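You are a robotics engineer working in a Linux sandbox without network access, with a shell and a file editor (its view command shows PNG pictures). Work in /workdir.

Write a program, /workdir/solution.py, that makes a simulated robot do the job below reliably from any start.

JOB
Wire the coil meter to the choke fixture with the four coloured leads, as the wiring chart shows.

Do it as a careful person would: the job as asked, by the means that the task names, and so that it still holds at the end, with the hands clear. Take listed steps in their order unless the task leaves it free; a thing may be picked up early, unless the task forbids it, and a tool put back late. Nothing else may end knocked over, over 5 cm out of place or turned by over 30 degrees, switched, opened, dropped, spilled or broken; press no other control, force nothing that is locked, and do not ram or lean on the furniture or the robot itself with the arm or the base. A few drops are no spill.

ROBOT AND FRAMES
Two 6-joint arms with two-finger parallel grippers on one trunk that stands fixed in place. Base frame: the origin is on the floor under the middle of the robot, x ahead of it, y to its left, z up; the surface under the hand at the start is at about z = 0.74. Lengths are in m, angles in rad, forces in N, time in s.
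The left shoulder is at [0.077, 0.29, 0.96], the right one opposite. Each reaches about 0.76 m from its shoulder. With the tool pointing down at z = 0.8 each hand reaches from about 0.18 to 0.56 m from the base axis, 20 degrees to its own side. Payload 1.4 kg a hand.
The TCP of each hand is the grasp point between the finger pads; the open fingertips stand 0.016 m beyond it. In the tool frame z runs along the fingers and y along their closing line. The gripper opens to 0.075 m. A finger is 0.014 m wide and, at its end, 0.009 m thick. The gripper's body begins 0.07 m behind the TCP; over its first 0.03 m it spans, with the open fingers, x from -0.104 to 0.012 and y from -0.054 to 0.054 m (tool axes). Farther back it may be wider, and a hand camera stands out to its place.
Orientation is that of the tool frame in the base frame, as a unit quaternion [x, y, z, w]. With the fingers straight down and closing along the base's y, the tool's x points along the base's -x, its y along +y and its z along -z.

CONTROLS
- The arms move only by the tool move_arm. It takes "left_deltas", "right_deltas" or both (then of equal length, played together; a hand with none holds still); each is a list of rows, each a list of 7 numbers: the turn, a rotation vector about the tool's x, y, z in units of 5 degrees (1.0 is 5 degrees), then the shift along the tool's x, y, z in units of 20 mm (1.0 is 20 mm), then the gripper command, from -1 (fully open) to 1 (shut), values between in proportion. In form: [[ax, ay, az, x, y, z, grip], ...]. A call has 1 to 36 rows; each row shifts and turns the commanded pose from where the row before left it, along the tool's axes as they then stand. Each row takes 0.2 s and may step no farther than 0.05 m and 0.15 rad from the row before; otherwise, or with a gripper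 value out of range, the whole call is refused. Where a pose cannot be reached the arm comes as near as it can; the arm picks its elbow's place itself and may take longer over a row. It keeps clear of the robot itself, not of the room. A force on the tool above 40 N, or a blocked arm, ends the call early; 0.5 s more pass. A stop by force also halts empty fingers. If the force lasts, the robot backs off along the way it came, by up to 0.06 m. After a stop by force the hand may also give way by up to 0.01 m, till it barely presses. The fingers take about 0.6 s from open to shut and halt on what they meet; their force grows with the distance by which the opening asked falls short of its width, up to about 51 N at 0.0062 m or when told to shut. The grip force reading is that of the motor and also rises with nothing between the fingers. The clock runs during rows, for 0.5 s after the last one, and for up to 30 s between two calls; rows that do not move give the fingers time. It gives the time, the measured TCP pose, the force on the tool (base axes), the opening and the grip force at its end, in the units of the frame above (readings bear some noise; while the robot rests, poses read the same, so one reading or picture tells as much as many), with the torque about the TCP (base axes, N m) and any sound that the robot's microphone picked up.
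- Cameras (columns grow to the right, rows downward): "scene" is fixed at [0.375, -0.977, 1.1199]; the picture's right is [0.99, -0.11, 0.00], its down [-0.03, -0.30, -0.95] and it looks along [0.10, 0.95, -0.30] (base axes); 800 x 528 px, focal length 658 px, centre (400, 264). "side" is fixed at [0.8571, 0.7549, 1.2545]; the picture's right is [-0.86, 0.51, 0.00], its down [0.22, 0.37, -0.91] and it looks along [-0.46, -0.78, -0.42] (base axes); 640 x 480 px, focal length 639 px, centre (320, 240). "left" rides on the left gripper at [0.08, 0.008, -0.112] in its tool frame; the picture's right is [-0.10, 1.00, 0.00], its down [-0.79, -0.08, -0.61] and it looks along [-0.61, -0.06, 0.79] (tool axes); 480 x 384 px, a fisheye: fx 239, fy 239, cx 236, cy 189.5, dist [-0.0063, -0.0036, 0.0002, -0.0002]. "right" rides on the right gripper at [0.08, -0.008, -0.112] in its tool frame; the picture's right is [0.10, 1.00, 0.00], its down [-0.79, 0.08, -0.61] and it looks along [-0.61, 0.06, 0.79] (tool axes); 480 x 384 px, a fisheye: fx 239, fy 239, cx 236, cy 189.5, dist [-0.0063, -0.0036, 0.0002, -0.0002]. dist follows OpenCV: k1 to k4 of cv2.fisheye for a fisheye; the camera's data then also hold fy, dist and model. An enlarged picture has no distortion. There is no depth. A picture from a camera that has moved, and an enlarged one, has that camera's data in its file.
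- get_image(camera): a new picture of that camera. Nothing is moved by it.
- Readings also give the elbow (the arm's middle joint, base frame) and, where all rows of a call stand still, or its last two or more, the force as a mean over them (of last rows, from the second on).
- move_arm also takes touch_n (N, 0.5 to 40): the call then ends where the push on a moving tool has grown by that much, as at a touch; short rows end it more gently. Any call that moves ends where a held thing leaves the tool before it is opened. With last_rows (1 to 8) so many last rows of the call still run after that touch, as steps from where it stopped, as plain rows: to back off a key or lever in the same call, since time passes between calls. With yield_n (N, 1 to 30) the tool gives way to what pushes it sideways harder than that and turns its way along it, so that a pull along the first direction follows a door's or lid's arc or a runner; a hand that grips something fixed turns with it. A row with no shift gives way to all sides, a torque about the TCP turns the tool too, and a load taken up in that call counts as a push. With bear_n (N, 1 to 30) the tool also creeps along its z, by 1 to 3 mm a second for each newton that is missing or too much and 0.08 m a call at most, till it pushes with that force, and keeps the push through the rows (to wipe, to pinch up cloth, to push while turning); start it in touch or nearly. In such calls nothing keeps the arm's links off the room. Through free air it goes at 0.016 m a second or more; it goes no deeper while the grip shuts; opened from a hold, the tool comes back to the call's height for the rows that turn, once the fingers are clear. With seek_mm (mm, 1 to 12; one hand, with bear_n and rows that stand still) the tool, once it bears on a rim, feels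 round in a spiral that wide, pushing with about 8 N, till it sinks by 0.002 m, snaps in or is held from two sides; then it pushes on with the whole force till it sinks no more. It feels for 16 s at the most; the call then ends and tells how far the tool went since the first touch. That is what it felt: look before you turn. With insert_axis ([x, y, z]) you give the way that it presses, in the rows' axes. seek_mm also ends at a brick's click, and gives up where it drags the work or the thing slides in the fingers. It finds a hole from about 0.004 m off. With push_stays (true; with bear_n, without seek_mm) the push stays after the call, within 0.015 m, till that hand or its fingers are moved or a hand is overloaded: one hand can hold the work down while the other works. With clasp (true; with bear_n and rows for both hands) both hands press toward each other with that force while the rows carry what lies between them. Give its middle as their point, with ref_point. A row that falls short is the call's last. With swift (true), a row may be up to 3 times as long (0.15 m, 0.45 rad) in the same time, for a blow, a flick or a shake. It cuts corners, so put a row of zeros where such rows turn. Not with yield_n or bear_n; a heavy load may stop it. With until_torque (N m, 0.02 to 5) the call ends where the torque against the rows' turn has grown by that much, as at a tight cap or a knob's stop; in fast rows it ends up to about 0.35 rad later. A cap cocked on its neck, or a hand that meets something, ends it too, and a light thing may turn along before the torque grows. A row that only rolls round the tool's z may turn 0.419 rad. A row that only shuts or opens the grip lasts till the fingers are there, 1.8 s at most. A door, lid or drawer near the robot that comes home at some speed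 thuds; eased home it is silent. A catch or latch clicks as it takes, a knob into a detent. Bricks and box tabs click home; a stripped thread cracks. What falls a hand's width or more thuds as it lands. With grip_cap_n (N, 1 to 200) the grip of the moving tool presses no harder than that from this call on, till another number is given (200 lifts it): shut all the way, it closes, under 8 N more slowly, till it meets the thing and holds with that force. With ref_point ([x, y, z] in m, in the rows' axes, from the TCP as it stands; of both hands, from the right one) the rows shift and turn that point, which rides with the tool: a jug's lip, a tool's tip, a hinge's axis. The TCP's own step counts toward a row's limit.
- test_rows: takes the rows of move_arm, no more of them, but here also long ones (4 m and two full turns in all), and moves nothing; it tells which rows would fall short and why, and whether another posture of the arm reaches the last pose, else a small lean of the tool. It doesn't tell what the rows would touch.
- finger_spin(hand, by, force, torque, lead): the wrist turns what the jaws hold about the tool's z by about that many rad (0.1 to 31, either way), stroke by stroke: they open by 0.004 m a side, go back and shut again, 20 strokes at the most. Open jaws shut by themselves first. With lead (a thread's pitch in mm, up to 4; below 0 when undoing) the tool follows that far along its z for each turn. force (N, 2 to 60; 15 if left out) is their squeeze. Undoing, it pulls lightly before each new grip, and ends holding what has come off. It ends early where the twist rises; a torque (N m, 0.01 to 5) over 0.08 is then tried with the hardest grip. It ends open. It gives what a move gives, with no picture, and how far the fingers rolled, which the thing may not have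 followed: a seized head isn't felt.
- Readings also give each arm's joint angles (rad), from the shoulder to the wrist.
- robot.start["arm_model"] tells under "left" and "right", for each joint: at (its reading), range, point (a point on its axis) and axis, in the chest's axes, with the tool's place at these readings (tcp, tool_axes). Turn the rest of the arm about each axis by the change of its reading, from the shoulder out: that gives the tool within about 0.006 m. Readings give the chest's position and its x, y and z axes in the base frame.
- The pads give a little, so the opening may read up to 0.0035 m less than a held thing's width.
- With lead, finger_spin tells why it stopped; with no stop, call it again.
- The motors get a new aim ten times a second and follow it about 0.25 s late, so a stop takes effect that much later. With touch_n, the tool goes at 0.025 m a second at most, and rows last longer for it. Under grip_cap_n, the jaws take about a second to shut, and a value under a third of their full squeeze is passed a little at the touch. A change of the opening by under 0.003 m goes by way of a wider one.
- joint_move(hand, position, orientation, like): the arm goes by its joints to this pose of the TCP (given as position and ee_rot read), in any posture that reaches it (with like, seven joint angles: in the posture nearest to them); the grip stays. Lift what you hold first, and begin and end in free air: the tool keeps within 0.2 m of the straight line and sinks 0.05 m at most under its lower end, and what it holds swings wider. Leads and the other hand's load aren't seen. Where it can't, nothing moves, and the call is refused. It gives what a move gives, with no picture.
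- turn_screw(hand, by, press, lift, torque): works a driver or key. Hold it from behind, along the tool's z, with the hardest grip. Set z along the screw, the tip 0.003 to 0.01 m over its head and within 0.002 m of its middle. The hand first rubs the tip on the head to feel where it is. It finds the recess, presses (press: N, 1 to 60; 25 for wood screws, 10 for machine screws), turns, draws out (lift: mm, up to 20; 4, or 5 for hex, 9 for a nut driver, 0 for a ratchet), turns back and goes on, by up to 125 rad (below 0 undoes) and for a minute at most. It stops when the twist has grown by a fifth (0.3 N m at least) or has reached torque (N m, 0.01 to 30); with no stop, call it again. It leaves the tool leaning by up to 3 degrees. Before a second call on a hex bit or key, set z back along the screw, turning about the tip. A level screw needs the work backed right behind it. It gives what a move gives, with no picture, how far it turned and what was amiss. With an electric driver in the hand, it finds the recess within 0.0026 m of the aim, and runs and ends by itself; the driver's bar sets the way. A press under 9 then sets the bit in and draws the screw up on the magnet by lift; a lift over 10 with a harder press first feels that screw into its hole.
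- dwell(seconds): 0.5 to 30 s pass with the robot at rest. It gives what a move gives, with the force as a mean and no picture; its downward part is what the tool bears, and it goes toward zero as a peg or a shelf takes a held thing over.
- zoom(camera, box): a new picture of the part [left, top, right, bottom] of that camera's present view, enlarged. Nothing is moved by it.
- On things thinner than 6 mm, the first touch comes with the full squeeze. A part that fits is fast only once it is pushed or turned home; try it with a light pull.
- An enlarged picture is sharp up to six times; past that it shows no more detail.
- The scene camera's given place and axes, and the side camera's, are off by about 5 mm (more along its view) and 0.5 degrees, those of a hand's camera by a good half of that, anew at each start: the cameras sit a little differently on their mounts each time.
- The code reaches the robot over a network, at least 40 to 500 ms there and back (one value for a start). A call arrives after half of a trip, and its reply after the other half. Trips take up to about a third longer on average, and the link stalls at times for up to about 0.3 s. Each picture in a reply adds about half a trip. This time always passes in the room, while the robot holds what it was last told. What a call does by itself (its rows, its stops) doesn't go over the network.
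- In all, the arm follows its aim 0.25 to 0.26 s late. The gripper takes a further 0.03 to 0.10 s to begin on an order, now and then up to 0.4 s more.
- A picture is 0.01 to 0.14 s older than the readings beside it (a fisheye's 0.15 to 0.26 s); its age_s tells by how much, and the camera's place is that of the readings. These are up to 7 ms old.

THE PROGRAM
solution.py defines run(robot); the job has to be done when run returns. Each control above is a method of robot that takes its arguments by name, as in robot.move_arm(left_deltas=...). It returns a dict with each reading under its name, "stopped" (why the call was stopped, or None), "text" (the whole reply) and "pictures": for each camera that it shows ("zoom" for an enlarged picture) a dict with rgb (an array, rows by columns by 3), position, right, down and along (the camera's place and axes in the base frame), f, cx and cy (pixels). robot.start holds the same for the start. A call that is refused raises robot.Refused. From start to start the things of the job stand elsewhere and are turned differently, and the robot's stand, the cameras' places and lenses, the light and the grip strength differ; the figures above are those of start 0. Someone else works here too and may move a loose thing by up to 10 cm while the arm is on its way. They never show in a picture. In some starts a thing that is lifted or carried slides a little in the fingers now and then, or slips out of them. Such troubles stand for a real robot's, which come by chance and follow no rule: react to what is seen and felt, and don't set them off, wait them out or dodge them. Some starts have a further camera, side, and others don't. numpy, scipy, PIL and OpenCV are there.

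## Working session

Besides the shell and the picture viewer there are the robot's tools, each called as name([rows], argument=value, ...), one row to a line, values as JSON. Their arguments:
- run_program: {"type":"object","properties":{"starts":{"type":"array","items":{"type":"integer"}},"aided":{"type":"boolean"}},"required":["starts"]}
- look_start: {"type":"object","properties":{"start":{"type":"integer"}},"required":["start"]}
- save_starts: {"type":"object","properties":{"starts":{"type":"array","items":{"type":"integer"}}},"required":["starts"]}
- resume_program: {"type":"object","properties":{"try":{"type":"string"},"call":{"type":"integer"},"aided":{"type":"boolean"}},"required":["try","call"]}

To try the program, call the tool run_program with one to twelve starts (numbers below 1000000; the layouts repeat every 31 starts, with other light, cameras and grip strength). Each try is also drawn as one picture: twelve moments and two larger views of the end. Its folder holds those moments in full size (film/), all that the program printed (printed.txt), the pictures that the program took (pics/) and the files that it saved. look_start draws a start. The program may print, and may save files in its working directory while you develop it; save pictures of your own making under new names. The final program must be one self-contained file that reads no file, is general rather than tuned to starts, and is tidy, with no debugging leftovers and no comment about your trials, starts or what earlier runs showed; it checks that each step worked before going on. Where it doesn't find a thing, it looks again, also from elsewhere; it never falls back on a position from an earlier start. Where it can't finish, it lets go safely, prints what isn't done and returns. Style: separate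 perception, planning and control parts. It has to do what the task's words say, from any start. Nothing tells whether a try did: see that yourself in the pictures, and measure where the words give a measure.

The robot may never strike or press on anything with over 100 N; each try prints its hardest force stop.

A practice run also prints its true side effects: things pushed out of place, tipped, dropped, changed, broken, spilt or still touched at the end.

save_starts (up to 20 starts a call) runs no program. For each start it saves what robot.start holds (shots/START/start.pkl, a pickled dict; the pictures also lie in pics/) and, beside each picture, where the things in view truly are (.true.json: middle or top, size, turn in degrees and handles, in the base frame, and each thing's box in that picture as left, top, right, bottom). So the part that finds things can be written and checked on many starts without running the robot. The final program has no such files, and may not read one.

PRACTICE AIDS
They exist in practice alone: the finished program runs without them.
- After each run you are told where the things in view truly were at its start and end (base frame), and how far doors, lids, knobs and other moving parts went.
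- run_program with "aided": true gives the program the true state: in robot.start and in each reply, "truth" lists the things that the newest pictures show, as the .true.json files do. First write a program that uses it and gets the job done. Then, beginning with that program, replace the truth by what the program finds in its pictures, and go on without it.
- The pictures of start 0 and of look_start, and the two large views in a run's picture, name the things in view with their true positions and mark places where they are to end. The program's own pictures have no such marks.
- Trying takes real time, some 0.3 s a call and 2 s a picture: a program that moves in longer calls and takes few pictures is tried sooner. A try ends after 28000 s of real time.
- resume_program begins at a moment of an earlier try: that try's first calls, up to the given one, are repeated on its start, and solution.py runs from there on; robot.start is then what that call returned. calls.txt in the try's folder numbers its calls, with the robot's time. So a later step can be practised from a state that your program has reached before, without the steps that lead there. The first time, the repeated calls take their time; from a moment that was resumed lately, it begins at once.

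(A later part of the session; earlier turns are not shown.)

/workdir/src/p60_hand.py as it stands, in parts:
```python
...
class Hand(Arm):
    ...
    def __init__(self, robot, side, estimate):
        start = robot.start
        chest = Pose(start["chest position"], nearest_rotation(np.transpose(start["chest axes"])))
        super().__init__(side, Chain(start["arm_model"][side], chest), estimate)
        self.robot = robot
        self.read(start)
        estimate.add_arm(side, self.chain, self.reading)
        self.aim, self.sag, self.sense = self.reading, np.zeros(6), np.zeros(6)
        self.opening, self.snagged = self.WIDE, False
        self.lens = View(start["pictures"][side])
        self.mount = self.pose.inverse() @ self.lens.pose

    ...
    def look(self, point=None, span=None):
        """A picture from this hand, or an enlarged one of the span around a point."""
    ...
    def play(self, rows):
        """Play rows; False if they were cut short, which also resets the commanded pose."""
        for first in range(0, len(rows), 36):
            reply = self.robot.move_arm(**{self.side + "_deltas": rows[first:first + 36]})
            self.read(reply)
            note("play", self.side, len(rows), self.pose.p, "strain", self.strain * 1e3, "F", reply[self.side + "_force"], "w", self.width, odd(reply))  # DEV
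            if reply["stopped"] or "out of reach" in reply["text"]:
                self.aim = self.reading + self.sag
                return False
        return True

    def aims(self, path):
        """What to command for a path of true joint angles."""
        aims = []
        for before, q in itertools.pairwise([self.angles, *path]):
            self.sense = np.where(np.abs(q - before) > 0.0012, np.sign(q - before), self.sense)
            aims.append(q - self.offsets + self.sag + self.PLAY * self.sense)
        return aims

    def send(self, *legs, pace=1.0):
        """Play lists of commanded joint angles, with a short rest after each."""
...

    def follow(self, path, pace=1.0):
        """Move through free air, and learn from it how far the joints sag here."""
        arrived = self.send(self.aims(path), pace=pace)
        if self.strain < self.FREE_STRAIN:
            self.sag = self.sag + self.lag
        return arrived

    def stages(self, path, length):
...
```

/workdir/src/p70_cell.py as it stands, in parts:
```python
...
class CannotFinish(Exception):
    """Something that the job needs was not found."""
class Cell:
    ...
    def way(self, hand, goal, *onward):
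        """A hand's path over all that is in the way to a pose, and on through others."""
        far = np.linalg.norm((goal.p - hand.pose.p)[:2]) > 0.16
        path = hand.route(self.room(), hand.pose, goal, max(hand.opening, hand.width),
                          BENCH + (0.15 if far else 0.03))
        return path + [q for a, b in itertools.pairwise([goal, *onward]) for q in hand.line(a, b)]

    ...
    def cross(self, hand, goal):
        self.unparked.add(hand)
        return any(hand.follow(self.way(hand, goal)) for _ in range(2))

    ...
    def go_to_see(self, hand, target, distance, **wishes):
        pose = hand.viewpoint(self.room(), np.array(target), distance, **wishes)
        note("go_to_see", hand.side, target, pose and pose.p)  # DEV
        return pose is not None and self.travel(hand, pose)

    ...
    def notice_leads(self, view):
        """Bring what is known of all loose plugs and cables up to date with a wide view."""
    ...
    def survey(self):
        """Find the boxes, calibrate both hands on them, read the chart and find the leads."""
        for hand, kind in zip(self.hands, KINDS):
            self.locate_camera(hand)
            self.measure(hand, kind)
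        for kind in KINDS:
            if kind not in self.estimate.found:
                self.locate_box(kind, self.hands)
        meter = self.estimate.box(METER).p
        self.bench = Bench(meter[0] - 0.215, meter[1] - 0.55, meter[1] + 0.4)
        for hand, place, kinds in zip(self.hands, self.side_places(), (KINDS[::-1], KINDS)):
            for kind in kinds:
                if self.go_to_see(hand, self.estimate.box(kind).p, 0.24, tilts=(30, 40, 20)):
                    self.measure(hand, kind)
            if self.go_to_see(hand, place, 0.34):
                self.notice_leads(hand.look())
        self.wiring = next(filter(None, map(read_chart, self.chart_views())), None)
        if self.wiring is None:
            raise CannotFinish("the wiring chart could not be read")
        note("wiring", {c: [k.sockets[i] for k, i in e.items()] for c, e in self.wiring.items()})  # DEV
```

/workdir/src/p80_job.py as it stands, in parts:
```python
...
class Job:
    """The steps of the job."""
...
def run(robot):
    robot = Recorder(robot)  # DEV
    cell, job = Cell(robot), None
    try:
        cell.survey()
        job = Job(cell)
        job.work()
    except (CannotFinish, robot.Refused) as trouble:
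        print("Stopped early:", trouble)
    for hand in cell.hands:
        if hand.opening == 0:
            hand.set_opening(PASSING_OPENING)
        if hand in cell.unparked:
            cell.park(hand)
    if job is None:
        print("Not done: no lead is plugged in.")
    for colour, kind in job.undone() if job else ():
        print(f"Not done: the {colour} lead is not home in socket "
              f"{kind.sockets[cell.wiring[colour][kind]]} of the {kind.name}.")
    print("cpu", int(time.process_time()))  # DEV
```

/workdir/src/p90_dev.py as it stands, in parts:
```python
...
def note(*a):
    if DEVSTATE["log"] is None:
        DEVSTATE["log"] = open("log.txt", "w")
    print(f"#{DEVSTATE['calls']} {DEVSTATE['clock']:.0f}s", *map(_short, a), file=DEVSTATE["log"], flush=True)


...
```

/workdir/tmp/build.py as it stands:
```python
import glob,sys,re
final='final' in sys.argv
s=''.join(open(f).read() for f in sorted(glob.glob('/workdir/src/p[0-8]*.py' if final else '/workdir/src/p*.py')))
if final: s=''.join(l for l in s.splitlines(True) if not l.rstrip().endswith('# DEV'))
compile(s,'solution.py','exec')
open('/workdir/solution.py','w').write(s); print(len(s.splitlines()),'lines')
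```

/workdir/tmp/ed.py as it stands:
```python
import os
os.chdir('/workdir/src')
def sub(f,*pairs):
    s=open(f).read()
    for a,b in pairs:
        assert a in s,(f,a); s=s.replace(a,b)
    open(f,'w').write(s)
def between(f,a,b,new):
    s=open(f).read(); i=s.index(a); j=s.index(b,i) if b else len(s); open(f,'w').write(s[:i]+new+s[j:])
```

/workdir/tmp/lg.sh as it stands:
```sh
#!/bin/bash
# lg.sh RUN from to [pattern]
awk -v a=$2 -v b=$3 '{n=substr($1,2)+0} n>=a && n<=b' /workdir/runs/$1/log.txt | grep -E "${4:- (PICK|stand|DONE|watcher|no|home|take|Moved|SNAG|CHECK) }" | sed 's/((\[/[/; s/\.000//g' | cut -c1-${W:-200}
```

View /workdir/tmp/a.png

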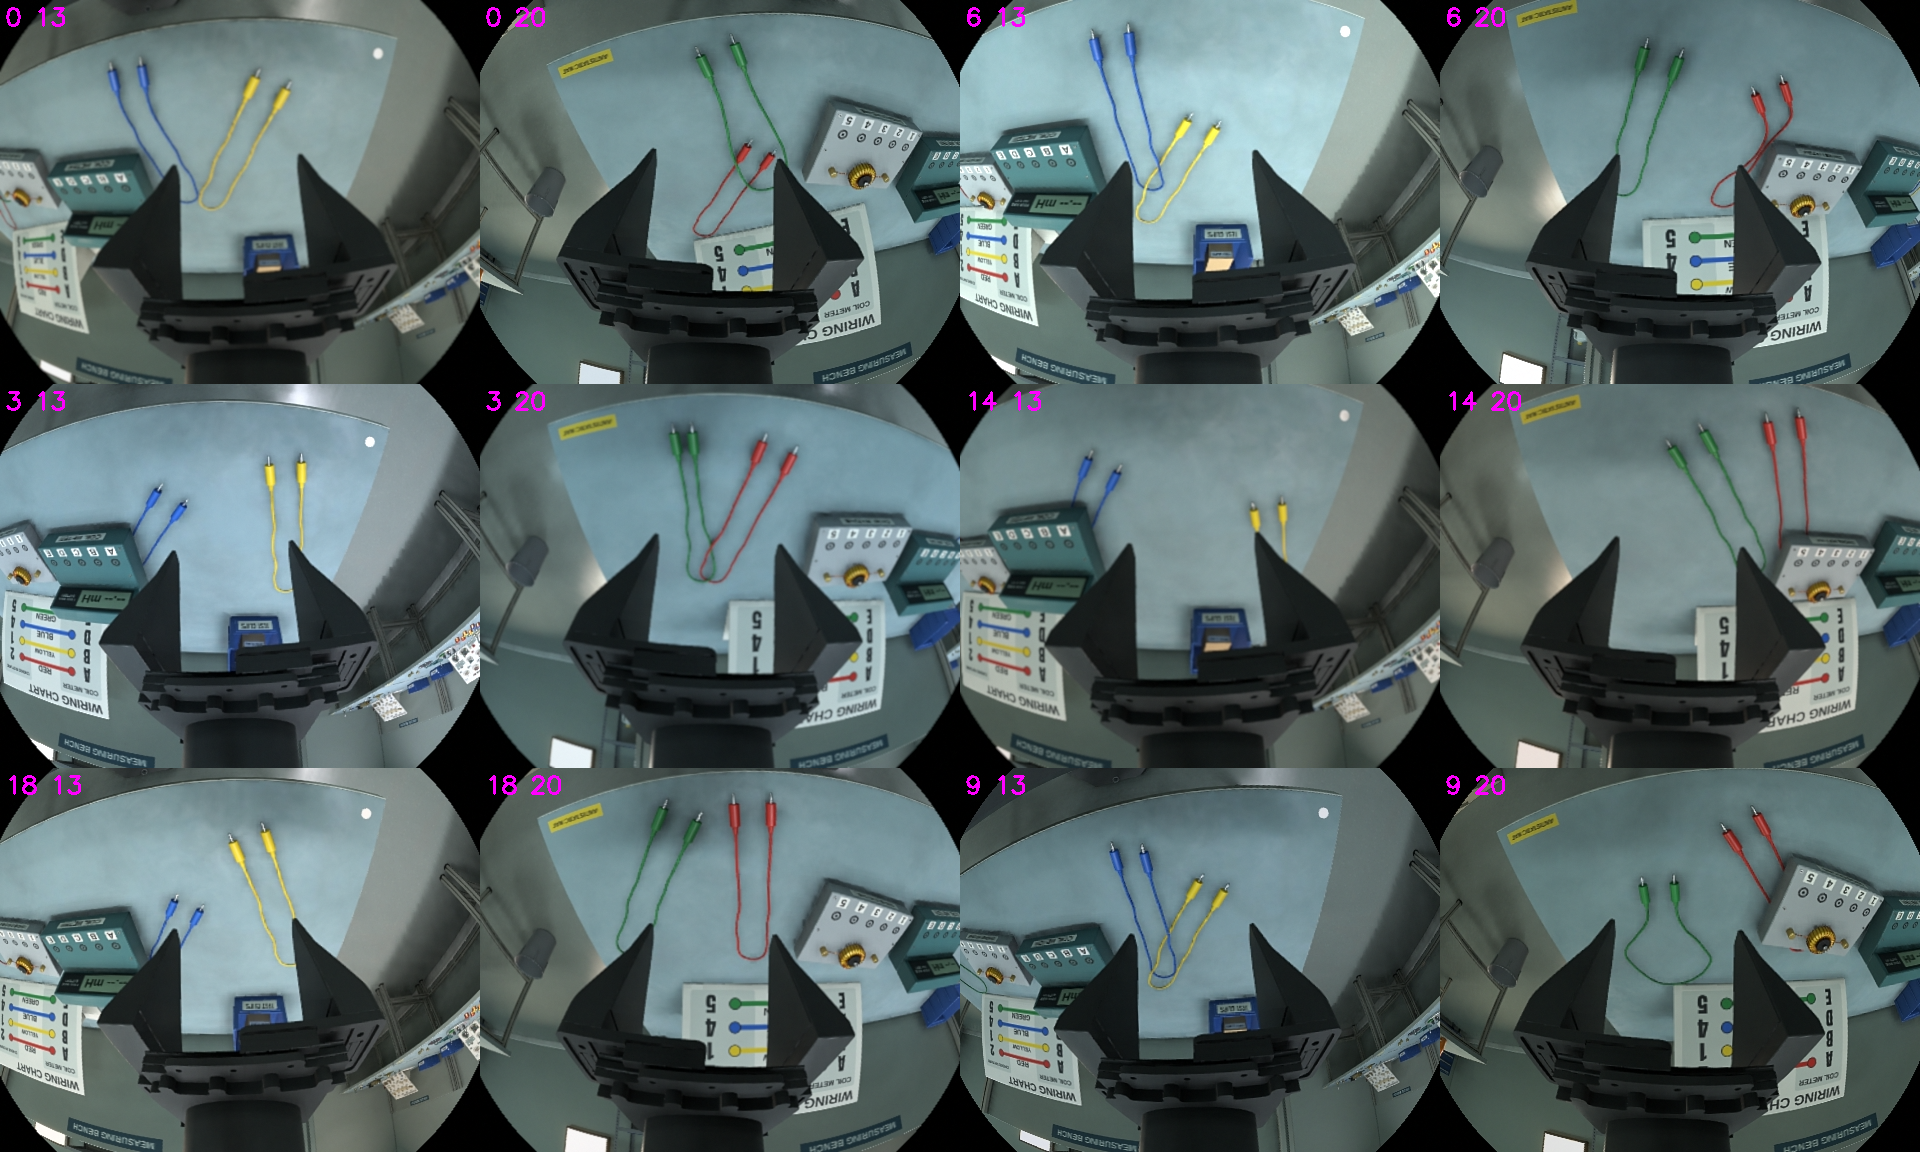

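```bash
cd /workdir; W=330 tmp/lg.sh 017_start6 122 131 " (play|home) "; echo; W=420 tmp/lg.sh 017_start2 284 284 " play "; W=110 tmp/lg.sh 017_start2 285 292 " play "; W=110 tmp/lg.sh 017_start14 358 366 " play "; sed -n 126,128p runs/017_start6/calls.txt | cut -c1-300; ls runs/017_start6
```

```text
#122 189s home yellow fixture 4.6 [3.5 1.1 3.6] [0.549 -0.046 0.790] 171.0 5) ([0.503 0.151 0.800] -101.0 0))
#123 191s play left 3 [0.539 -0.050 0.803] strain 2.6 F (-2.8 0.300 0.200) w 0.026 
#124 191s home yellow fixture 4.4 [2.8 1.2 -0.1] [0.549 -0.046 0.790] 171.0 5) ([0.503 0.151 0.800] -101.0 0))
#125 193s play left 1 [0.539 -0.051 0.804] strain 0.842 F (-3.1 -0.300 0.600) w 0.011 
#126 198s play left 50 [0.537 -0.052 0.799] strain 2.5 F (-3.0 2.4 2.7) w 0.011 (heard: snap stops so far: 1 stopped in row 24 (left hand): the arm was blocked; the commanded pose is now the measured one)
#127 199s play left 1 [0.534 -0.051 0.794] strain 8.7 F (-1.700 1.100 0.500) w 0.026 (stops so far: 1)
#129 201s play left 5 [0.493 -0.036 0.795] strain 17.0 F (3.8 -3.8 -0.800) w 0.026 (stops so far: 1)
#130 207s play left 24 [0.238 0.510 1.010] strain 25.0 F (1.400 0 1.100) w 0.026 (stops so far: 1)
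#131 209s play right 11 [0.365 -0.421 0.846] strain 2.2 F (-0.300 0.500 -0.100) w 0.075 (stops so far: 1)

#284 469s play left 1 [0.267 0.318 0.755] strain 2.6 F (-0.100 0.400 -0.100) w 0.023 (stops so far: 1, the hardest at 40 N stopped in row 1 (left hand): the force on the tool passed its limit at 40 N (the readings are from after the stop); the commanded pose is now the measured one)
#285 471s play left 1 [0.267 0.318 0.755] strain 1.589 F (-0.100 0.200 0.200) w 0.026 (stops so far: 1, the ha
#286 472s play left 4 [0.266 0.318 0.785] strain 1.404 F (0.200 0.500 -0.400) w 0.026 (stops so far: 1, the ha
#287 474s play left 7 [0.265 0.318 0.845] strain 2.4 F (0.700 0.100 -0.300) w 0.026 (stops so far: 1, the hard
#290 477s play left 8 [0.275 0.315 0.796] strain 1.572 F (-1.300 0.500 -0.200) w 0.030 (stops so far: 1, the h
#292 479s play left 4 [0.276 0.313 0.773] strain 1.795 F (-0.900 0.800 1.200) w 0.030 (stops so far: 1, the ha
#358 604s play right 5 [0.324 -0.346 0.896] strain 18.5 F (4.0 3.8 -4.9) w 0.012 
#359 606s play right 5 [0.324 -0.379 0.929] strain 9.3 F (0.300 0.300 0.600) w 0 (heard: thud stopped in row 5
#360 607s play right 1 [0.324 -0.379 0.929] strain 1.544 F (0.200 -0.500 0.200) w 0.026 
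#361 609s play right 4 [0.322 -0.379 0.957] strain 2.8 F (-1.800 0.800 -1.100) w 0.026 
#362 612s play right 11 [0.440 -0.114 0.918] strain 8.0 F (-0.300 -0.600 0.300) w 0.026 
#364 617s play right 13 [0.325 -0.381 0.837] strain 5.6 F (1 0.300 0.100) w 0.026 
126 198.0 s move_arm
127 199.0 s move_arm
128 199.0 s zoom
calls.txt
film
film.png
log.txt
pics
printed.txt
solution.py
views.pkl
```

```bash
cd /workdir/tmp; cp -r ../src src_v2; cat > e.py <<'E'
from ed import *
sub('p60_hand.py',
("self.opening, self.snagged = self.WIDE, False","self.opening, self.snagged, self.unsure = self.WIDE, False, False"),
("""                self.aim = self.reading + self.sag
""","""                self.aim, self.unsure = self.reading + self.sag, True
"""),
("""    def follow(self, path, pace=1.0):
        \"\"\"Move through free air, and learn from it how far the joints sag here.\"\"\"
        arrived = self.send(self.aims(path), pace=pace)
        if self.strain < self.FREE_STRAIN:
            self.sag = self.sag + self.lag
        return arrived
""","""    def follow(self, path, pace=1.0, clear=False):
        \"\"\"Move, and learn from it how far the joints sag here; clear says that the end is in free air.

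        After a stop it is not known what the arm was last told, so that is learnt instead.
        \"\"\"
        arrived, free = self.send(self.aims(path), pace=pace), self.strain < self.FREE_STRAIN
        if arrived and (self.unsure or (clear and not free)):
            self.aim, self.unsure = self.aim - self.lag, not clear
        elif free:
            self.sag = self.sag + self.lag
        return arrived and free
"""))
sub('p70_cell.py',
("hand.follow(self.way(hand, goal)) for","hand.follow(self.way(hand, goal), clear=True) for"),
("""                self.notice_leads(hand.look())
        self.wiring""","""                self.notice_leads(hand.look())
            far = place * [1, 1, 1] + [0.14, -0.06 * np.sign(place[1]), 0]  # DEV
            if self.go_to_see(hand, far, 0.4, tilts=(28, 35, 20)):  # DEV
                hand.look()  # DEV
                hand.look(far + [-0.03, 0, 0], 0.42)  # DEV
                note("far", hand.side, far)  # DEV
        self.wiring"""))
sub('p80_job.py',("        job = Job(cell)\n","        raise CannotFinish('survey only')  # DEV\n        job = Job(cell)\n"))
E
python e.py; python build.py
```

```text
2150 lines
```

run_program(starts=[0,1,3,4,6,7,9,11,14,15,18,20], aided=true)

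```text
start 0: the program ran to its end; ended at 55 s after 27 calls; force stops 0; side effects: none; picture: runs/018_start0/film.png
truly, at the start (base frame, m): red lead middle [0.575, -0.437, 0.743]; red plug middle [0.453, -0.343, 0.746], turned -119.0 degrees; red plug middle [0.431, -0.381, 0.746], turned -119.0 degrees; yellow lead middle [0.461, 0.307, 0.743]; yellow plug middle [0.329, 0.387, 0.746], turned -113.0 degrees; yellow plug middle [0.312, 0.347, 0.746], turned -113.0 degrees; blue lead middle [0.432, 0.202, 0.743]; blue plug middle [0.282, 0.206, 0.746], turned -93.0 degrees; blue plug middle [0.28, 0.162, 0.746], turned -93.0 degrees; green lead middle [0.425, -0.363, 0.745]; green plug middle [0.274, -0.381, 0.746], turned -75.0 degrees; green plug middle [0.285, -0.424, 0.746], turned -75.0 degrees; coil meter middle [0.487, 0.065, 0.794], turned -90.0 degrees; choke fixture middle [0.437, -0.172, 0.771], turned -101.0 degrees
truly, at the end (base frame, m): red lead middle [0.575, -0.437, 0.743]; red plug middle [0.453, -0.343, 0.746], turned -119.0 degrees; red plug middle [0.431, -0.381, 0.746], turned -119.0 degrees; yellow lead middle [0.461, 0.307, 0.743]; yellow plug middle [0.329, 0.387, 0.746], turned -113.0 degrees; yellow plug middle [0.312, 0.347, 0.746], turned -113.0 degrees; blue lead middle [0.432, 0.202, 0.743]; blue plug middle [0.282, 0.206, 0.746], turned -93.0 degrees; blue plug middle [0.28, 0.162, 0.746], turned -93.0 degrees; green lead middle [0.425, -0.363, 0.745]; green plug middle [0.274, -0.381, 0.746], turned -75.0 degrees; green plug middle [0.285, -0.424, 0.746], turned -75.0 degrees; choke fixture middle [0.437, -0.172, 0.771], turned -101.0 degrees
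Stopped early: survey only
Not done: no lead is plugged in.
cpu 14

start 1: the program ran to its end; ended at 42 s after 27 calls; force stops 0; side effects: none; picture: runs/018_start1/film.png
truly, at the start (base frame, m): red lead middle [0.541, -0.327, 0.743]; red plug middle [0.385, -0.308, 0.746], turned -77.0 degrees; red plug middle [0.396, -0.351, 0.746], turned -77.0 degrees; yellow lead middle [0.566, 0.347, 0.743]; yellow plug middle [0.425, 0.413, 0.746], turned -101.0 degrees; yellow plug middle [0.417, 0.37, 0.746], turned -101.0 degrees; blue lead middle [0.551, 0.16, 0.743]; blue plug middle [0.429, 0.255, 0.746], turned -120.0 degrees; blue plug middle [0.408, 0.216, 0.746], turned -120.0 degrees; green lead middle [0.456, -0.467, 0.743]; green plug middle [0.305, -0.439, 0.746], turned -92.0 degrees; green plug middle [0.303, -0.483, 0.746], turned -92.0 degrees; coil meter middle [0.487, 0.065, 0.794], turned -90.0 degrees; choke fixture middle [0.429, -0.162, 0.771], turned -96.0 degrees
truly, at the end (base frame, m): red lead middle [0.541, -0.327, 0.743]; red plug middle [0.385, -0.308, 0.746], turned -77.0 degrees; red plug middle [0.396, -0.351, 0.746], turned -77.0 degrees; yellow lead middle [0.566, 0.347, 0.743]; yellow plug middle [0.425, 0.413, 0.746], turned -101.0 degrees; yellow plug middle [0.417, 0.37, 0.746], turned -101.0 degrees; blue lead middle [0.551, 0.16, 0.743]; blue plug middle [0.429, 0.255, 0.746], turned -120.0 degrees; blue plug middle [0.408, 0.216, 0.746], turned -120.0 degrees; green lead middle [0.456, -0.467, 0.743]; green plug middle [0.305, -0.439, 0.746], turned -92.0 degrees; green plug middle [0.303, -0.483, 0.746], turned -92.0 degrees; choke fixture middle [0.429, -0.162, 0.771], turned -96.0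 degrees
Stopped early: survey only
Not done: no lead is plugged in.
cpu 12

start 3: the program ran to its end; ended at 56 s after 30 calls; force stops 0; side effects: none; picture: runs/018_start3/film.png
truly, at the start (base frame, m): red lead middle [0.498, -0.34, 0.743]; red plug middle [0.361, -0.268, 0.746], turned -108.0 degrees; red plug middle [0.347, -0.31, 0.746], turned -107.0 degrees; yellow lead middle [0.518, 0.479, 0.743]; yellow plug middle [0.363, 0.473, 0.746], turned -79.0 degrees; yellow plug middle [0.371, 0.43, 0.746], turned -79.0 degrees; blue lead middle [0.544, 0.192, 0.743]; blue plug middle [0.435, 0.301, 0.746], turned -127.0 degrees; blue plug middle [0.408, 0.266, 0.746], turned -127.0 degrees; green lead middle [0.487, -0.396, 0.743]; green plug middle [0.336, -0.393, 0.746], turned -88.0 degrees; green plug middle [0.335, -0.415, 0.746], turned -85.0 degrees; choke fixture middle [0.513, -0.108, 0.771], turned -85.0 degrees; coil meter middle [0.537, 0.115, 0.795], turned -90.0 degrees
truly, at the end (base frame, m): red lead middle [0.498, -0.34, 0.743]; red plug middle [0.361, -0.268, 0.746], turned -108.0 degrees; red plug middle [0.347, -0.31, 0.746], turned -107.0 degrees; yellow lead middle [0.518, 0.479, 0.743]; yellow plug middle [0.363, 0.473, 0.746], turned -79.0 degrees; yellow plug middle [0.371, 0.43, 0.746], turned -79.0 degrees; blue lead middle [0.544, 0.192, 0.743]; blue plug middle [0.435, 0.301, 0.746], turned -127.0 degrees; blue plug middle [0.408, 0.266, 0.746], turned -127.0 degrees; green lead middle [0.487, -0.396, 0.743]; green plug middle [0.336, -0.393, 0.746], turned -88.0 degrees; green plug middle [0.335, -0.415, 0.746], turned -85.0 degrees
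Stopped early: survey only
Not done: no lead is plugged in.
cpu 15

start 4: the program ran to its end; ended at 48 s after 27 calls; force stops 0; side effects: none; picture: runs/018_start4/film.png
truly, at the start (base frame, m): red lead middle [0.477, -0.286, 0.743]; red plug middle [0.328, -0.325, 0.746], turned -67.0 degrees; red plug middle [0.346, -0.366, 0.746], turned -67.0 degrees; yellow lead middle [0.489, 0.323, 0.743]; yellow plug middle [0.346, 0.381, 0.746], turned -104.0 degrees; yellow plug middle [0.336, 0.338, 0.746], turned -104.0 degrees; blue lead middle [0.524, 0.211, 0.743]; blue plug middle [0.379, 0.182, 0.746], turned -84.0 degrees; blue plug middle [0.384, 0.138, 0.746], turned -84.0 degrees; green lead middle [0.563, -0.447, 0.743]; green plug middle [0.413, -0.477, 0.746], turned -70.0 degrees; green plug middle [0.427, -0.518, 0.746], turned -70.0 degrees; choke fixture middle [0.512, -0.173, 0.772], turned -115.0 degrees; coil meter middle [0.537, 0.065, 0.794], turned -90.0 degrees
truly, at the end (base frame, m): red lead middle [0.477, -0.286, 0.743]; red plug middle [0.328, -0.325, 0.746], turned -67.0 degrees; red plug middle [0.346, -0.366, 0.746], turned -67.0 degrees; yellow lead middle [0.489, 0.323, 0.743]; yellow plug middle [0.346, 0.381, 0.746], turned -104.0 degrees; yellow plug middle [0.336, 0.338, 0.746], turned -104.0 degrees; blue lead middle [0.524, 0.211, 0.743]; blue plug middle [0.379, 0.182, 0.746], turned -84.0 degrees; blue plug middle [0.384, 0.138, 0.746], turned -84.0 degrees; green lead middle [0.563, -0.447, 0.743]; green plug middle [0.413, -0.477, 0.746], turned -70.0 degrees; green plug middle [0.427, -0.518, 0.746], turned -70.0 degrees
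Stopped early: survey only
Not done: no lead is plugged in.
cpu 12

start 6: the program ran to its end; ended at 47 s after 29 calls; force stops 0; side effects: none; picture: runs/018_start6/film.png
truly, at the start (base frame, m): red lead middle [0.556, -0.243, 0.743]; red plug middle [0.406, -0.217, 0.746], turned -59.0 degrees; red plug middle [0.429, -0.255, 0.746], turned -59.0 degrees; yellow lead middle [0.617, 0.316, 0.744]; yellow plug middle [0.486, 0.403, 0.746], turned -114.0 degrees; yellow plug middle [0.473, 0.361, 0.746], turned -119.0 degrees; blue lead middle [0.497, 0.287, 0.744]; blue plug middle [0.344, 0.297, 0.746], turned -89.0 degrees; blue plug middle [0.346, 0.252, 0.746], turned -85.0 degrees; green lead middle [0.524, -0.435, 0.743]; green plug middle [0.386, -0.368, 0.746], turned -108.0 degrees; green plug middle [0.372, -0.41, 0.746], turned -108.0 degrees; coil meter middle [0.537, 0.115, 0.794], turned -90.0 degrees; choke fixture middle [0.578, -0.12, 0.771], turned -93.0 degrees
truly, at the end (base frame, m): red lead middle [0.556, -0.243, 0.743]; red plug middle [0.406, -0.217, 0.746], turned -59.0 degrees; red plug middle [0.429, -0.255, 0.746], turned -59.0 degrees; yellow lead middle [0.617, 0.316, 0.744]; yellow plug middle [0.486, 0.403, 0.746], turned -114.0 degrees; yellow plug middle [0.473, 0.361, 0.746], turned -119.0 degrees; blue lead middle [0.497, 0.287, 0.744]; blue plug middle [0.344, 0.297, 0.746], turned -89.0 degrees; blue plug middle [0.346, 0.252, 0.746], turned -85.0 degrees; green lead middle [0.524, -0.435, 0.743]; green plug middle [0.386, -0.368, 0.746], turned -108.0 degrees; green plug middle [0.372, -0.41, 0.746], turned -108.0 degrees
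Stopped early: survey only
Not done: no lead is plugged in.
cpu 15

start 7: the program ran to its end; ended at 50 s after 27 calls; force stops 0; side effects: none; picture: runs/018_start7/film.png
truly, at the start (base frame, m): red lead middle [0.551, -0.264, 0.743]; red plug middle [0.413, -0.288, 0.746], turned -74.0 degrees; red plug middle [0.426, -0.33, 0.746], turned -74.0 degrees; yellow lead middle [0.538, 0.37, 0.743]; yellow plug middle [0.415, 0.463, 0.746], turned -119.0 degrees; yellow plug middle [0.394, 0.424, 0.746], turned -119.0 degrees; blue lead middle [0.51, 0.151, 0.797]; blue plug middle [0.408, 0.217, 0.746], turned -97.0 degrees; blue plug middle [0.402, 0.172, 0.746], turned -97.0 degrees; green lead middle [0.502, -0.376, 0.743]; green plug middle [0.353, -0.412, 0.746], turned -68.0 degrees; green plug middle [0.369, -0.453, 0.746], turned -68.0 degrees; choke fixture middle [0.474, -0.122, 0.771], turned -121.0 degrees; coil meter middle [0.537, 0.115, 0.794], turned -90.0 degrees
truly, at the end (base frame, m): red lead middle [0.551, -0.264, 0.743]; red plug middle [0.413, -0.288, 0.746], turned -74.0 degrees; red plug middle [0.426, -0.33, 0.746], turned -74.0 degrees; yellow lead middle [0.538, 0.37, 0.743]; yellow plug middle [0.415, 0.463, 0.746], turned -119.0 degrees; yellow plug middle [0.394, 0.424, 0.746], turned -119.0 degrees; blue lead middle [0.51, 0.151, 0.797]; blue plug middle [0.408, 0.217, 0.746], turned -97.0 degrees; blue plug middle [0.402, 0.172, 0.746], turned -97.0 degrees; green lead middle [0.502, -0.376, 0.743]; green plug middle [0.353, -0.412, 0.746], turned -68.0 degrees; green plug middle [0.369, -0.453, 0.746], turned -68.0 degrees
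Stopped early: survey only
Not done: no lead is plugged in.
cpu 15

start 9: the program ran to its end; ended at 46 s after 27 calls; force stops 0; side effects: none; picture: runs/018_start9/film.png
truly, at the start (base frame, m): red lead middle [0.441, -0.281, 0.743]; red plug middle [0.297, -0.335, 0.747], turned -62.0 degrees; red plug middle [0.318, -0.374, 0.746], turned -61.0 degrees; yellow lead middle [0.505, 0.227, 0.744]; yellow plug middle [0.383, 0.321, 0.746], turned -120.0 degrees; yellow plug middle [0.363, 0.285, 0.746], turned -123.0 degrees; blue lead middle [0.456, 0.202, 0.744]; blue plug middle [0.309, 0.224, 0.746], turned -90.0 degrees; blue plug middle [0.297, 0.184, 0.746], turned -91.0 degrees; green lead middle [0.521, -0.488, 0.743]; green plug middle [0.386, -0.456, 0.746], turned -95.0 degrees; green plug middle [0.383, -0.5, 0.746], turned -95.0 degrees; choke fixture middle [0.442, -0.217, 0.772], turned -107.0 degrees; coil meter middle [0.488, 0.015, 0.794], turned -90.0 degrees; wiring chart middle [0.73, -0.295, 0.873], turned -97.0 degrees
truly, at the end (base frame, m): red lead middle [0.441, -0.281, 0.743]; red plug middle [0.297, -0.335, 0.747], turned -62.0 degrees; red plug middle [0.318, -0.374, 0.746], turned -61.0 degrees; yellow lead middle [0.505, 0.227, 0.744]; yellow plug middle [0.383, 0.321, 0.746], turned -120.0 degrees; yellow plug middle [0.363, 0.285, 0.746], turned -123.0 degrees; blue lead middle [0.456, 0.202, 0.744]; blue plug middle [0.309, 0.224, 0.746], turned -90.0 degrees; blue plug middle [0.297, 0.184, 0.746], turned -91.0 degrees; green lead middle [0.521, -0.488, 0.743]; green plug middle [0.386, -0.456, 0.746], turned -95.0 degrees; green plug middle [0.383, -0.5, 0.746], turned -95.0 degrees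; choke fixture middle [0.442, -0.217, 0.772], turned -107.0 degrees
Stopped early: survey only
Not done: no lead is plugged in.
cpu 13

start 11: the program ran to its end; ended at 49 s after 27 calls; force stops 0; side effects: none; picture: runs/018_start11/film.png
truly, at the start (base frame, m): red lead middle [0.465, -0.154, 0.744]; red plug middle [0.354, -0.046, 0.746], turned -110.0 degrees; red plug middle [0.338, -0.087, 0.746], turned -110.0 degrees; yellow lead middle [0.498, 0.519, 0.744]; yellow plug middle [0.343, 0.56, 0.747], turned -99.0 degrees; yellow plug middle [0.352, 0.526, 0.747], turned -102.0 degrees; blue lead middle [0.393, 0.497, 0.743]; blue plug middle [0.255, 0.412, 0.746], turned -50.0 degrees; blue plug middle [0.297, 0.387, 0.746], turned -57.0 degrees; green lead middle [0.374, -0.206, 0.743]; green plug middle [0.22, -0.208, 0.746], turned -81.0 degrees; green plug middle [0.227, -0.252, 0.746], turned -81.0 degrees; coil meter middle [0.437, 0.215, 0.794], turned -90.0 degrees; choke fixture middle [0.491, -0.01, 0.771], turned -85.0 degrees
truly, at the end (base frame, m): red lead middle [0.465, -0.154, 0.744]; red plug middle [0.354, -0.046, 0.746], turned -110.0 degrees; red plug middle [0.338, -0.087, 0.746], turned -110.0 degrees; yellow lead middle [0.498, 0.519, 0.744]; yellow plug middle [0.343, 0.56, 0.747], turned -99.0 degrees; yellow plug middle [0.352, 0.526, 0.747], turned -102.0 degrees; blue lead middle [0.393, 0.497, 0.743]; blue plug middle [0.255, 0.412, 0.746], turned -50.0 degrees; blue plug middle [0.297, 0.387, 0.746], turned -57.0 degrees; green lead middle [0.374, -0.206, 0.743]; green plug middle [0.22, -0.208, 0.746], turned -81.0 degrees; green plug middle [0.227, -0.252, 0.746], turned -81.0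 degrees; coil meter middle [0.437, 0.215, 0.794], turned -90.0 degrees
Stopped early: survey only
Not done: no lead is plugged in.
cpu 12

start 14: the program ran to its end; ended at 54 s after 27 calls; force stops 0; side effects: none; picture: runs/018_start14/film.png
truly, at the start (base frame, m): red lead middle [0.434, -0.193, 0.743]; red plug middle [0.283, -0.219, 0.746], turned -72.0 degrees; red plug middle [0.296, -0.261, 0.746], turned -72.0 degrees; yellow lead middle [0.571, 0.536, 0.743]; yellow plug middle [0.419, 0.509, 0.746], turned -72.0 degrees; yellow plug middle [0.433, 0.467, 0.746], turned -72.0 degrees; blue lead middle [0.49, 0.163, 0.743]; blue plug middle [0.373, 0.265, 0.746], turned -123.0 degrees; blue plug middle [0.349, 0.227, 0.746], turned -123.0 degrees; green lead middle [0.458, -0.287, 0.743]; green plug middle [0.313, -0.338, 0.746], turned -62.0 degrees; green plug middle [0.333, -0.377, 0.746], turned -62.0 degrees; coil meter middle [0.488, 0.115, 0.795], turned -90.0 degrees; choke fixture middle [0.535, -0.106, 0.772], turned -91.0 degrees
truly, at the end (base frame, m): red lead middle [0.434, -0.193, 0.743]; red plug middle [0.283, -0.219, 0.746], turned -72.0 degrees; red plug middle [0.296, -0.261, 0.746], turned -72.0 degrees; yellow lead middle [0.571, 0.536, 0.743]; yellow plug middle [0.419, 0.509, 0.746], turned -72.0 degrees; yellow plug middle [0.433, 0.467, 0.746], turned -72.0 degrees; blue lead middle [0.49, 0.163, 0.743]; blue plug middle [0.373, 0.265, 0.746], turned -123.0 degrees; blue plug middle [0.349, 0.227, 0.746], turned -123.0 degrees; green lead middle [0.458, -0.287, 0.743]; green plug middle [0.313, -0.338, 0.746], turned -62.0 degrees; green plug middle [0.333, -0.377, 0.746], turned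 -62.0 degrees
Stopped early: survey only
Not done: no lead is plugged in.
cpu 13

start 15: the program ran to its end; ended at 44 s after 27 calls; force stops 0; side effects: none; picture: runs/018_start15/film.png
truly, at the start (base frame, m): red lead middle [0.45, -0.279, 0.744]; red plug middle [0.336, -0.179, 0.746], turned -120.0 degrees; red plug middle [0.306, -0.218, 0.746], turned -120.0 degrees; yellow lead middle [0.461, 0.39, 0.743]; yellow plug middle [0.323, 0.458, 0.746], turned -108.0 degrees; yellow plug middle [0.309, 0.416, 0.746], turned -108.0 degrees; blue lead middle [0.433, 0.138, 0.743]; blue plug middle [0.3, 0.216, 0.746], turned -112.0 degrees; blue plug middle [0.284, 0.175, 0.746], turned -112.0 degrees; green lead middle [0.445, -0.3, 0.744]; green plug middle [0.29, -0.302, 0.746], turned -87.0 degrees; green plug middle [0.298, -0.339, 0.746], turned -82.0 degrees; coil meter middle [0.487, 0.115, 0.795], turned -90.0 degrees; choke fixture middle [0.498, -0.127, 0.771], turned -100.0 degrees
truly, at the end (base frame, m): red lead middle [0.45, -0.279, 0.744]; red plug middle [0.336, -0.179, 0.746], turned -120.0 degrees; red plug middle [0.306, -0.218, 0.746], turned -120.0 degrees; yellow lead middle [0.461, 0.39, 0.743]; yellow plug middle [0.323, 0.458, 0.746], turned -108.0 degrees; yellow plug middle [0.309, 0.416, 0.746], turned -108.0 degrees; blue lead middle [0.433, 0.138, 0.743]; blue plug middle [0.3, 0.216, 0.746], turned -112.0 degrees; blue plug middle [0.284, 0.175, 0.746], turned -112.0 degrees; green lead middle [0.445, -0.3, 0.744]; green plug middle [0.29, -0.302, 0.746], turned -87.0 degrees; green plug middle [0.298, -0.339, 0.746], turned -82.0 degrees
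Stopped early: survey only
Not done: no lead is plugged in.
cpu 11

start 18: the program ran to its end; ended at 54 s after 27 calls; force stops 0; side effects: none; picture: runs/018_start18/film.png
truly, at the start (base frame, m): red lead middle [0.431, -0.35, 0.743]; red plug middle [0.278, -0.331, 0.746], turned -89.0 degrees; red plug middle [0.279, -0.375, 0.746], turned -89.0 degrees; yellow lead middle [0.457, 0.415, 0.743]; yellow plug middle [0.306, 0.383, 0.746], turned -70.0 degrees; yellow plug middle [0.321, 0.342, 0.746], turned -70.0 degrees; blue lead middle [0.555, 0.183, 0.743]; blue plug middle [0.433, 0.277, 0.746], turned -120.0 degrees; blue plug middle [0.411, 0.24, 0.746], turned -120.0 degrees; green lead middle [0.416, -0.523, 0.743]; green plug middle [0.296, -0.426, 0.746], turned -121.0 degrees; green plug middle [0.274, -0.464, 0.746], turned -121.0 degrees; choke fixture middle [0.471, -0.163, 0.771], turned -103.0 degrees; coil meter middle [0.487, 0.065, 0.794], turned -90.0 degrees
truly, at the end (base frame, m): red lead middle [0.431, -0.35, 0.743]; red plug middle [0.278, -0.331, 0.746], turned -89.0 degrees; red plug middle [0.279, -0.375, 0.746], turned -89.0 degrees; yellow lead middle [0.457, 0.415, 0.743]; yellow plug middle [0.306, 0.383, 0.746], turned -70.0 degrees; yellow plug middle [0.321, 0.342, 0.746], turned -70.0 degrees; blue lead middle [0.555, 0.183, 0.743]; blue plug middle [0.433, 0.277, 0.746], turned -120.0 degrees; blue plug middle [0.411, 0.24, 0.746], turned -120.0 degrees; green lead middle [0.416, -0.523, 0.743]; green plug middle [0.296, -0.426, 0.746], turned -121.0 degrees; green plug middle [0.274, -0.464, 0.746], turned -121.0 degrees
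Stopped early: survey only
Not done: no lead is plugged in.
cpu 14

start 20: the program ran to its end; ended at 54 s after 27 calls; force stops 0; side effects: none; picture: runs/018_start20/film.png
truly, at the start (base frame, m): red lead middle [0.419, -0.263, 0.743]; red plug middle [0.285, -0.339, 0.746], turned -52.0 degrees; red plug middle [0.313, -0.374, 0.746], turned -52.0 degrees; yellow lead middle [0.543, 0.386, 0.743]; yellow plug middle [0.389, 0.393, 0.746], turned -84.0 degrees; yellow plug middle [0.393, 0.349, 0.746], turned -84.0 degrees; blue lead middle [0.47, 0.172, 0.743]; blue plug middle [0.326, 0.228, 0.746], turned -103.0 degrees; blue plug middle [0.316, 0.185, 0.746], turned -103.0 degrees; green lead middle [0.477, -0.453, 0.743]; green plug middle [0.324, -0.437, 0.746], turned -88.0 degrees; green plug middle [0.326, -0.481, 0.746], turned -88.0 degrees; choke fixture middle [0.415, -0.165, 0.772], turned -94.0 degrees; coil meter middle [0.488, 0.065, 0.794], turned -90.0 degrees
truly, at the end (base frame, m): red lead middle [0.419, -0.263, 0.743]; red plug middle [0.285, -0.339, 0.746], turned -52.0 degrees; red plug middle [0.313, -0.374, 0.746], turned -52.0 degrees; yellow lead middle [0.543, 0.386, 0.743]; yellow plug middle [0.389, 0.393, 0.746], turned -84.0 degrees; yellow plug middle [0.393, 0.349, 0.746], turned -84.0 degrees; blue lead middle [0.47, 0.172, 0.743]; blue plug middle [0.326, 0.228, 0.746], turned -103.0 degrees; blue plug middle [0.316, 0.185, 0.746], turned -103.0 degrees; green lead middle [0.477, -0.453, 0.743]; green plug middle [0.324, -0.437, 0.746], turned -88.0 degrees; green plug middle [0.326, -0.481, 0.746], turned -88.0 degrees; choke fixture middle [0.415, -0.165, 0.772], turned -94.0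 degrees
Stopped early: survey only
Not done: no lead is plugged in.
cpu 15
```

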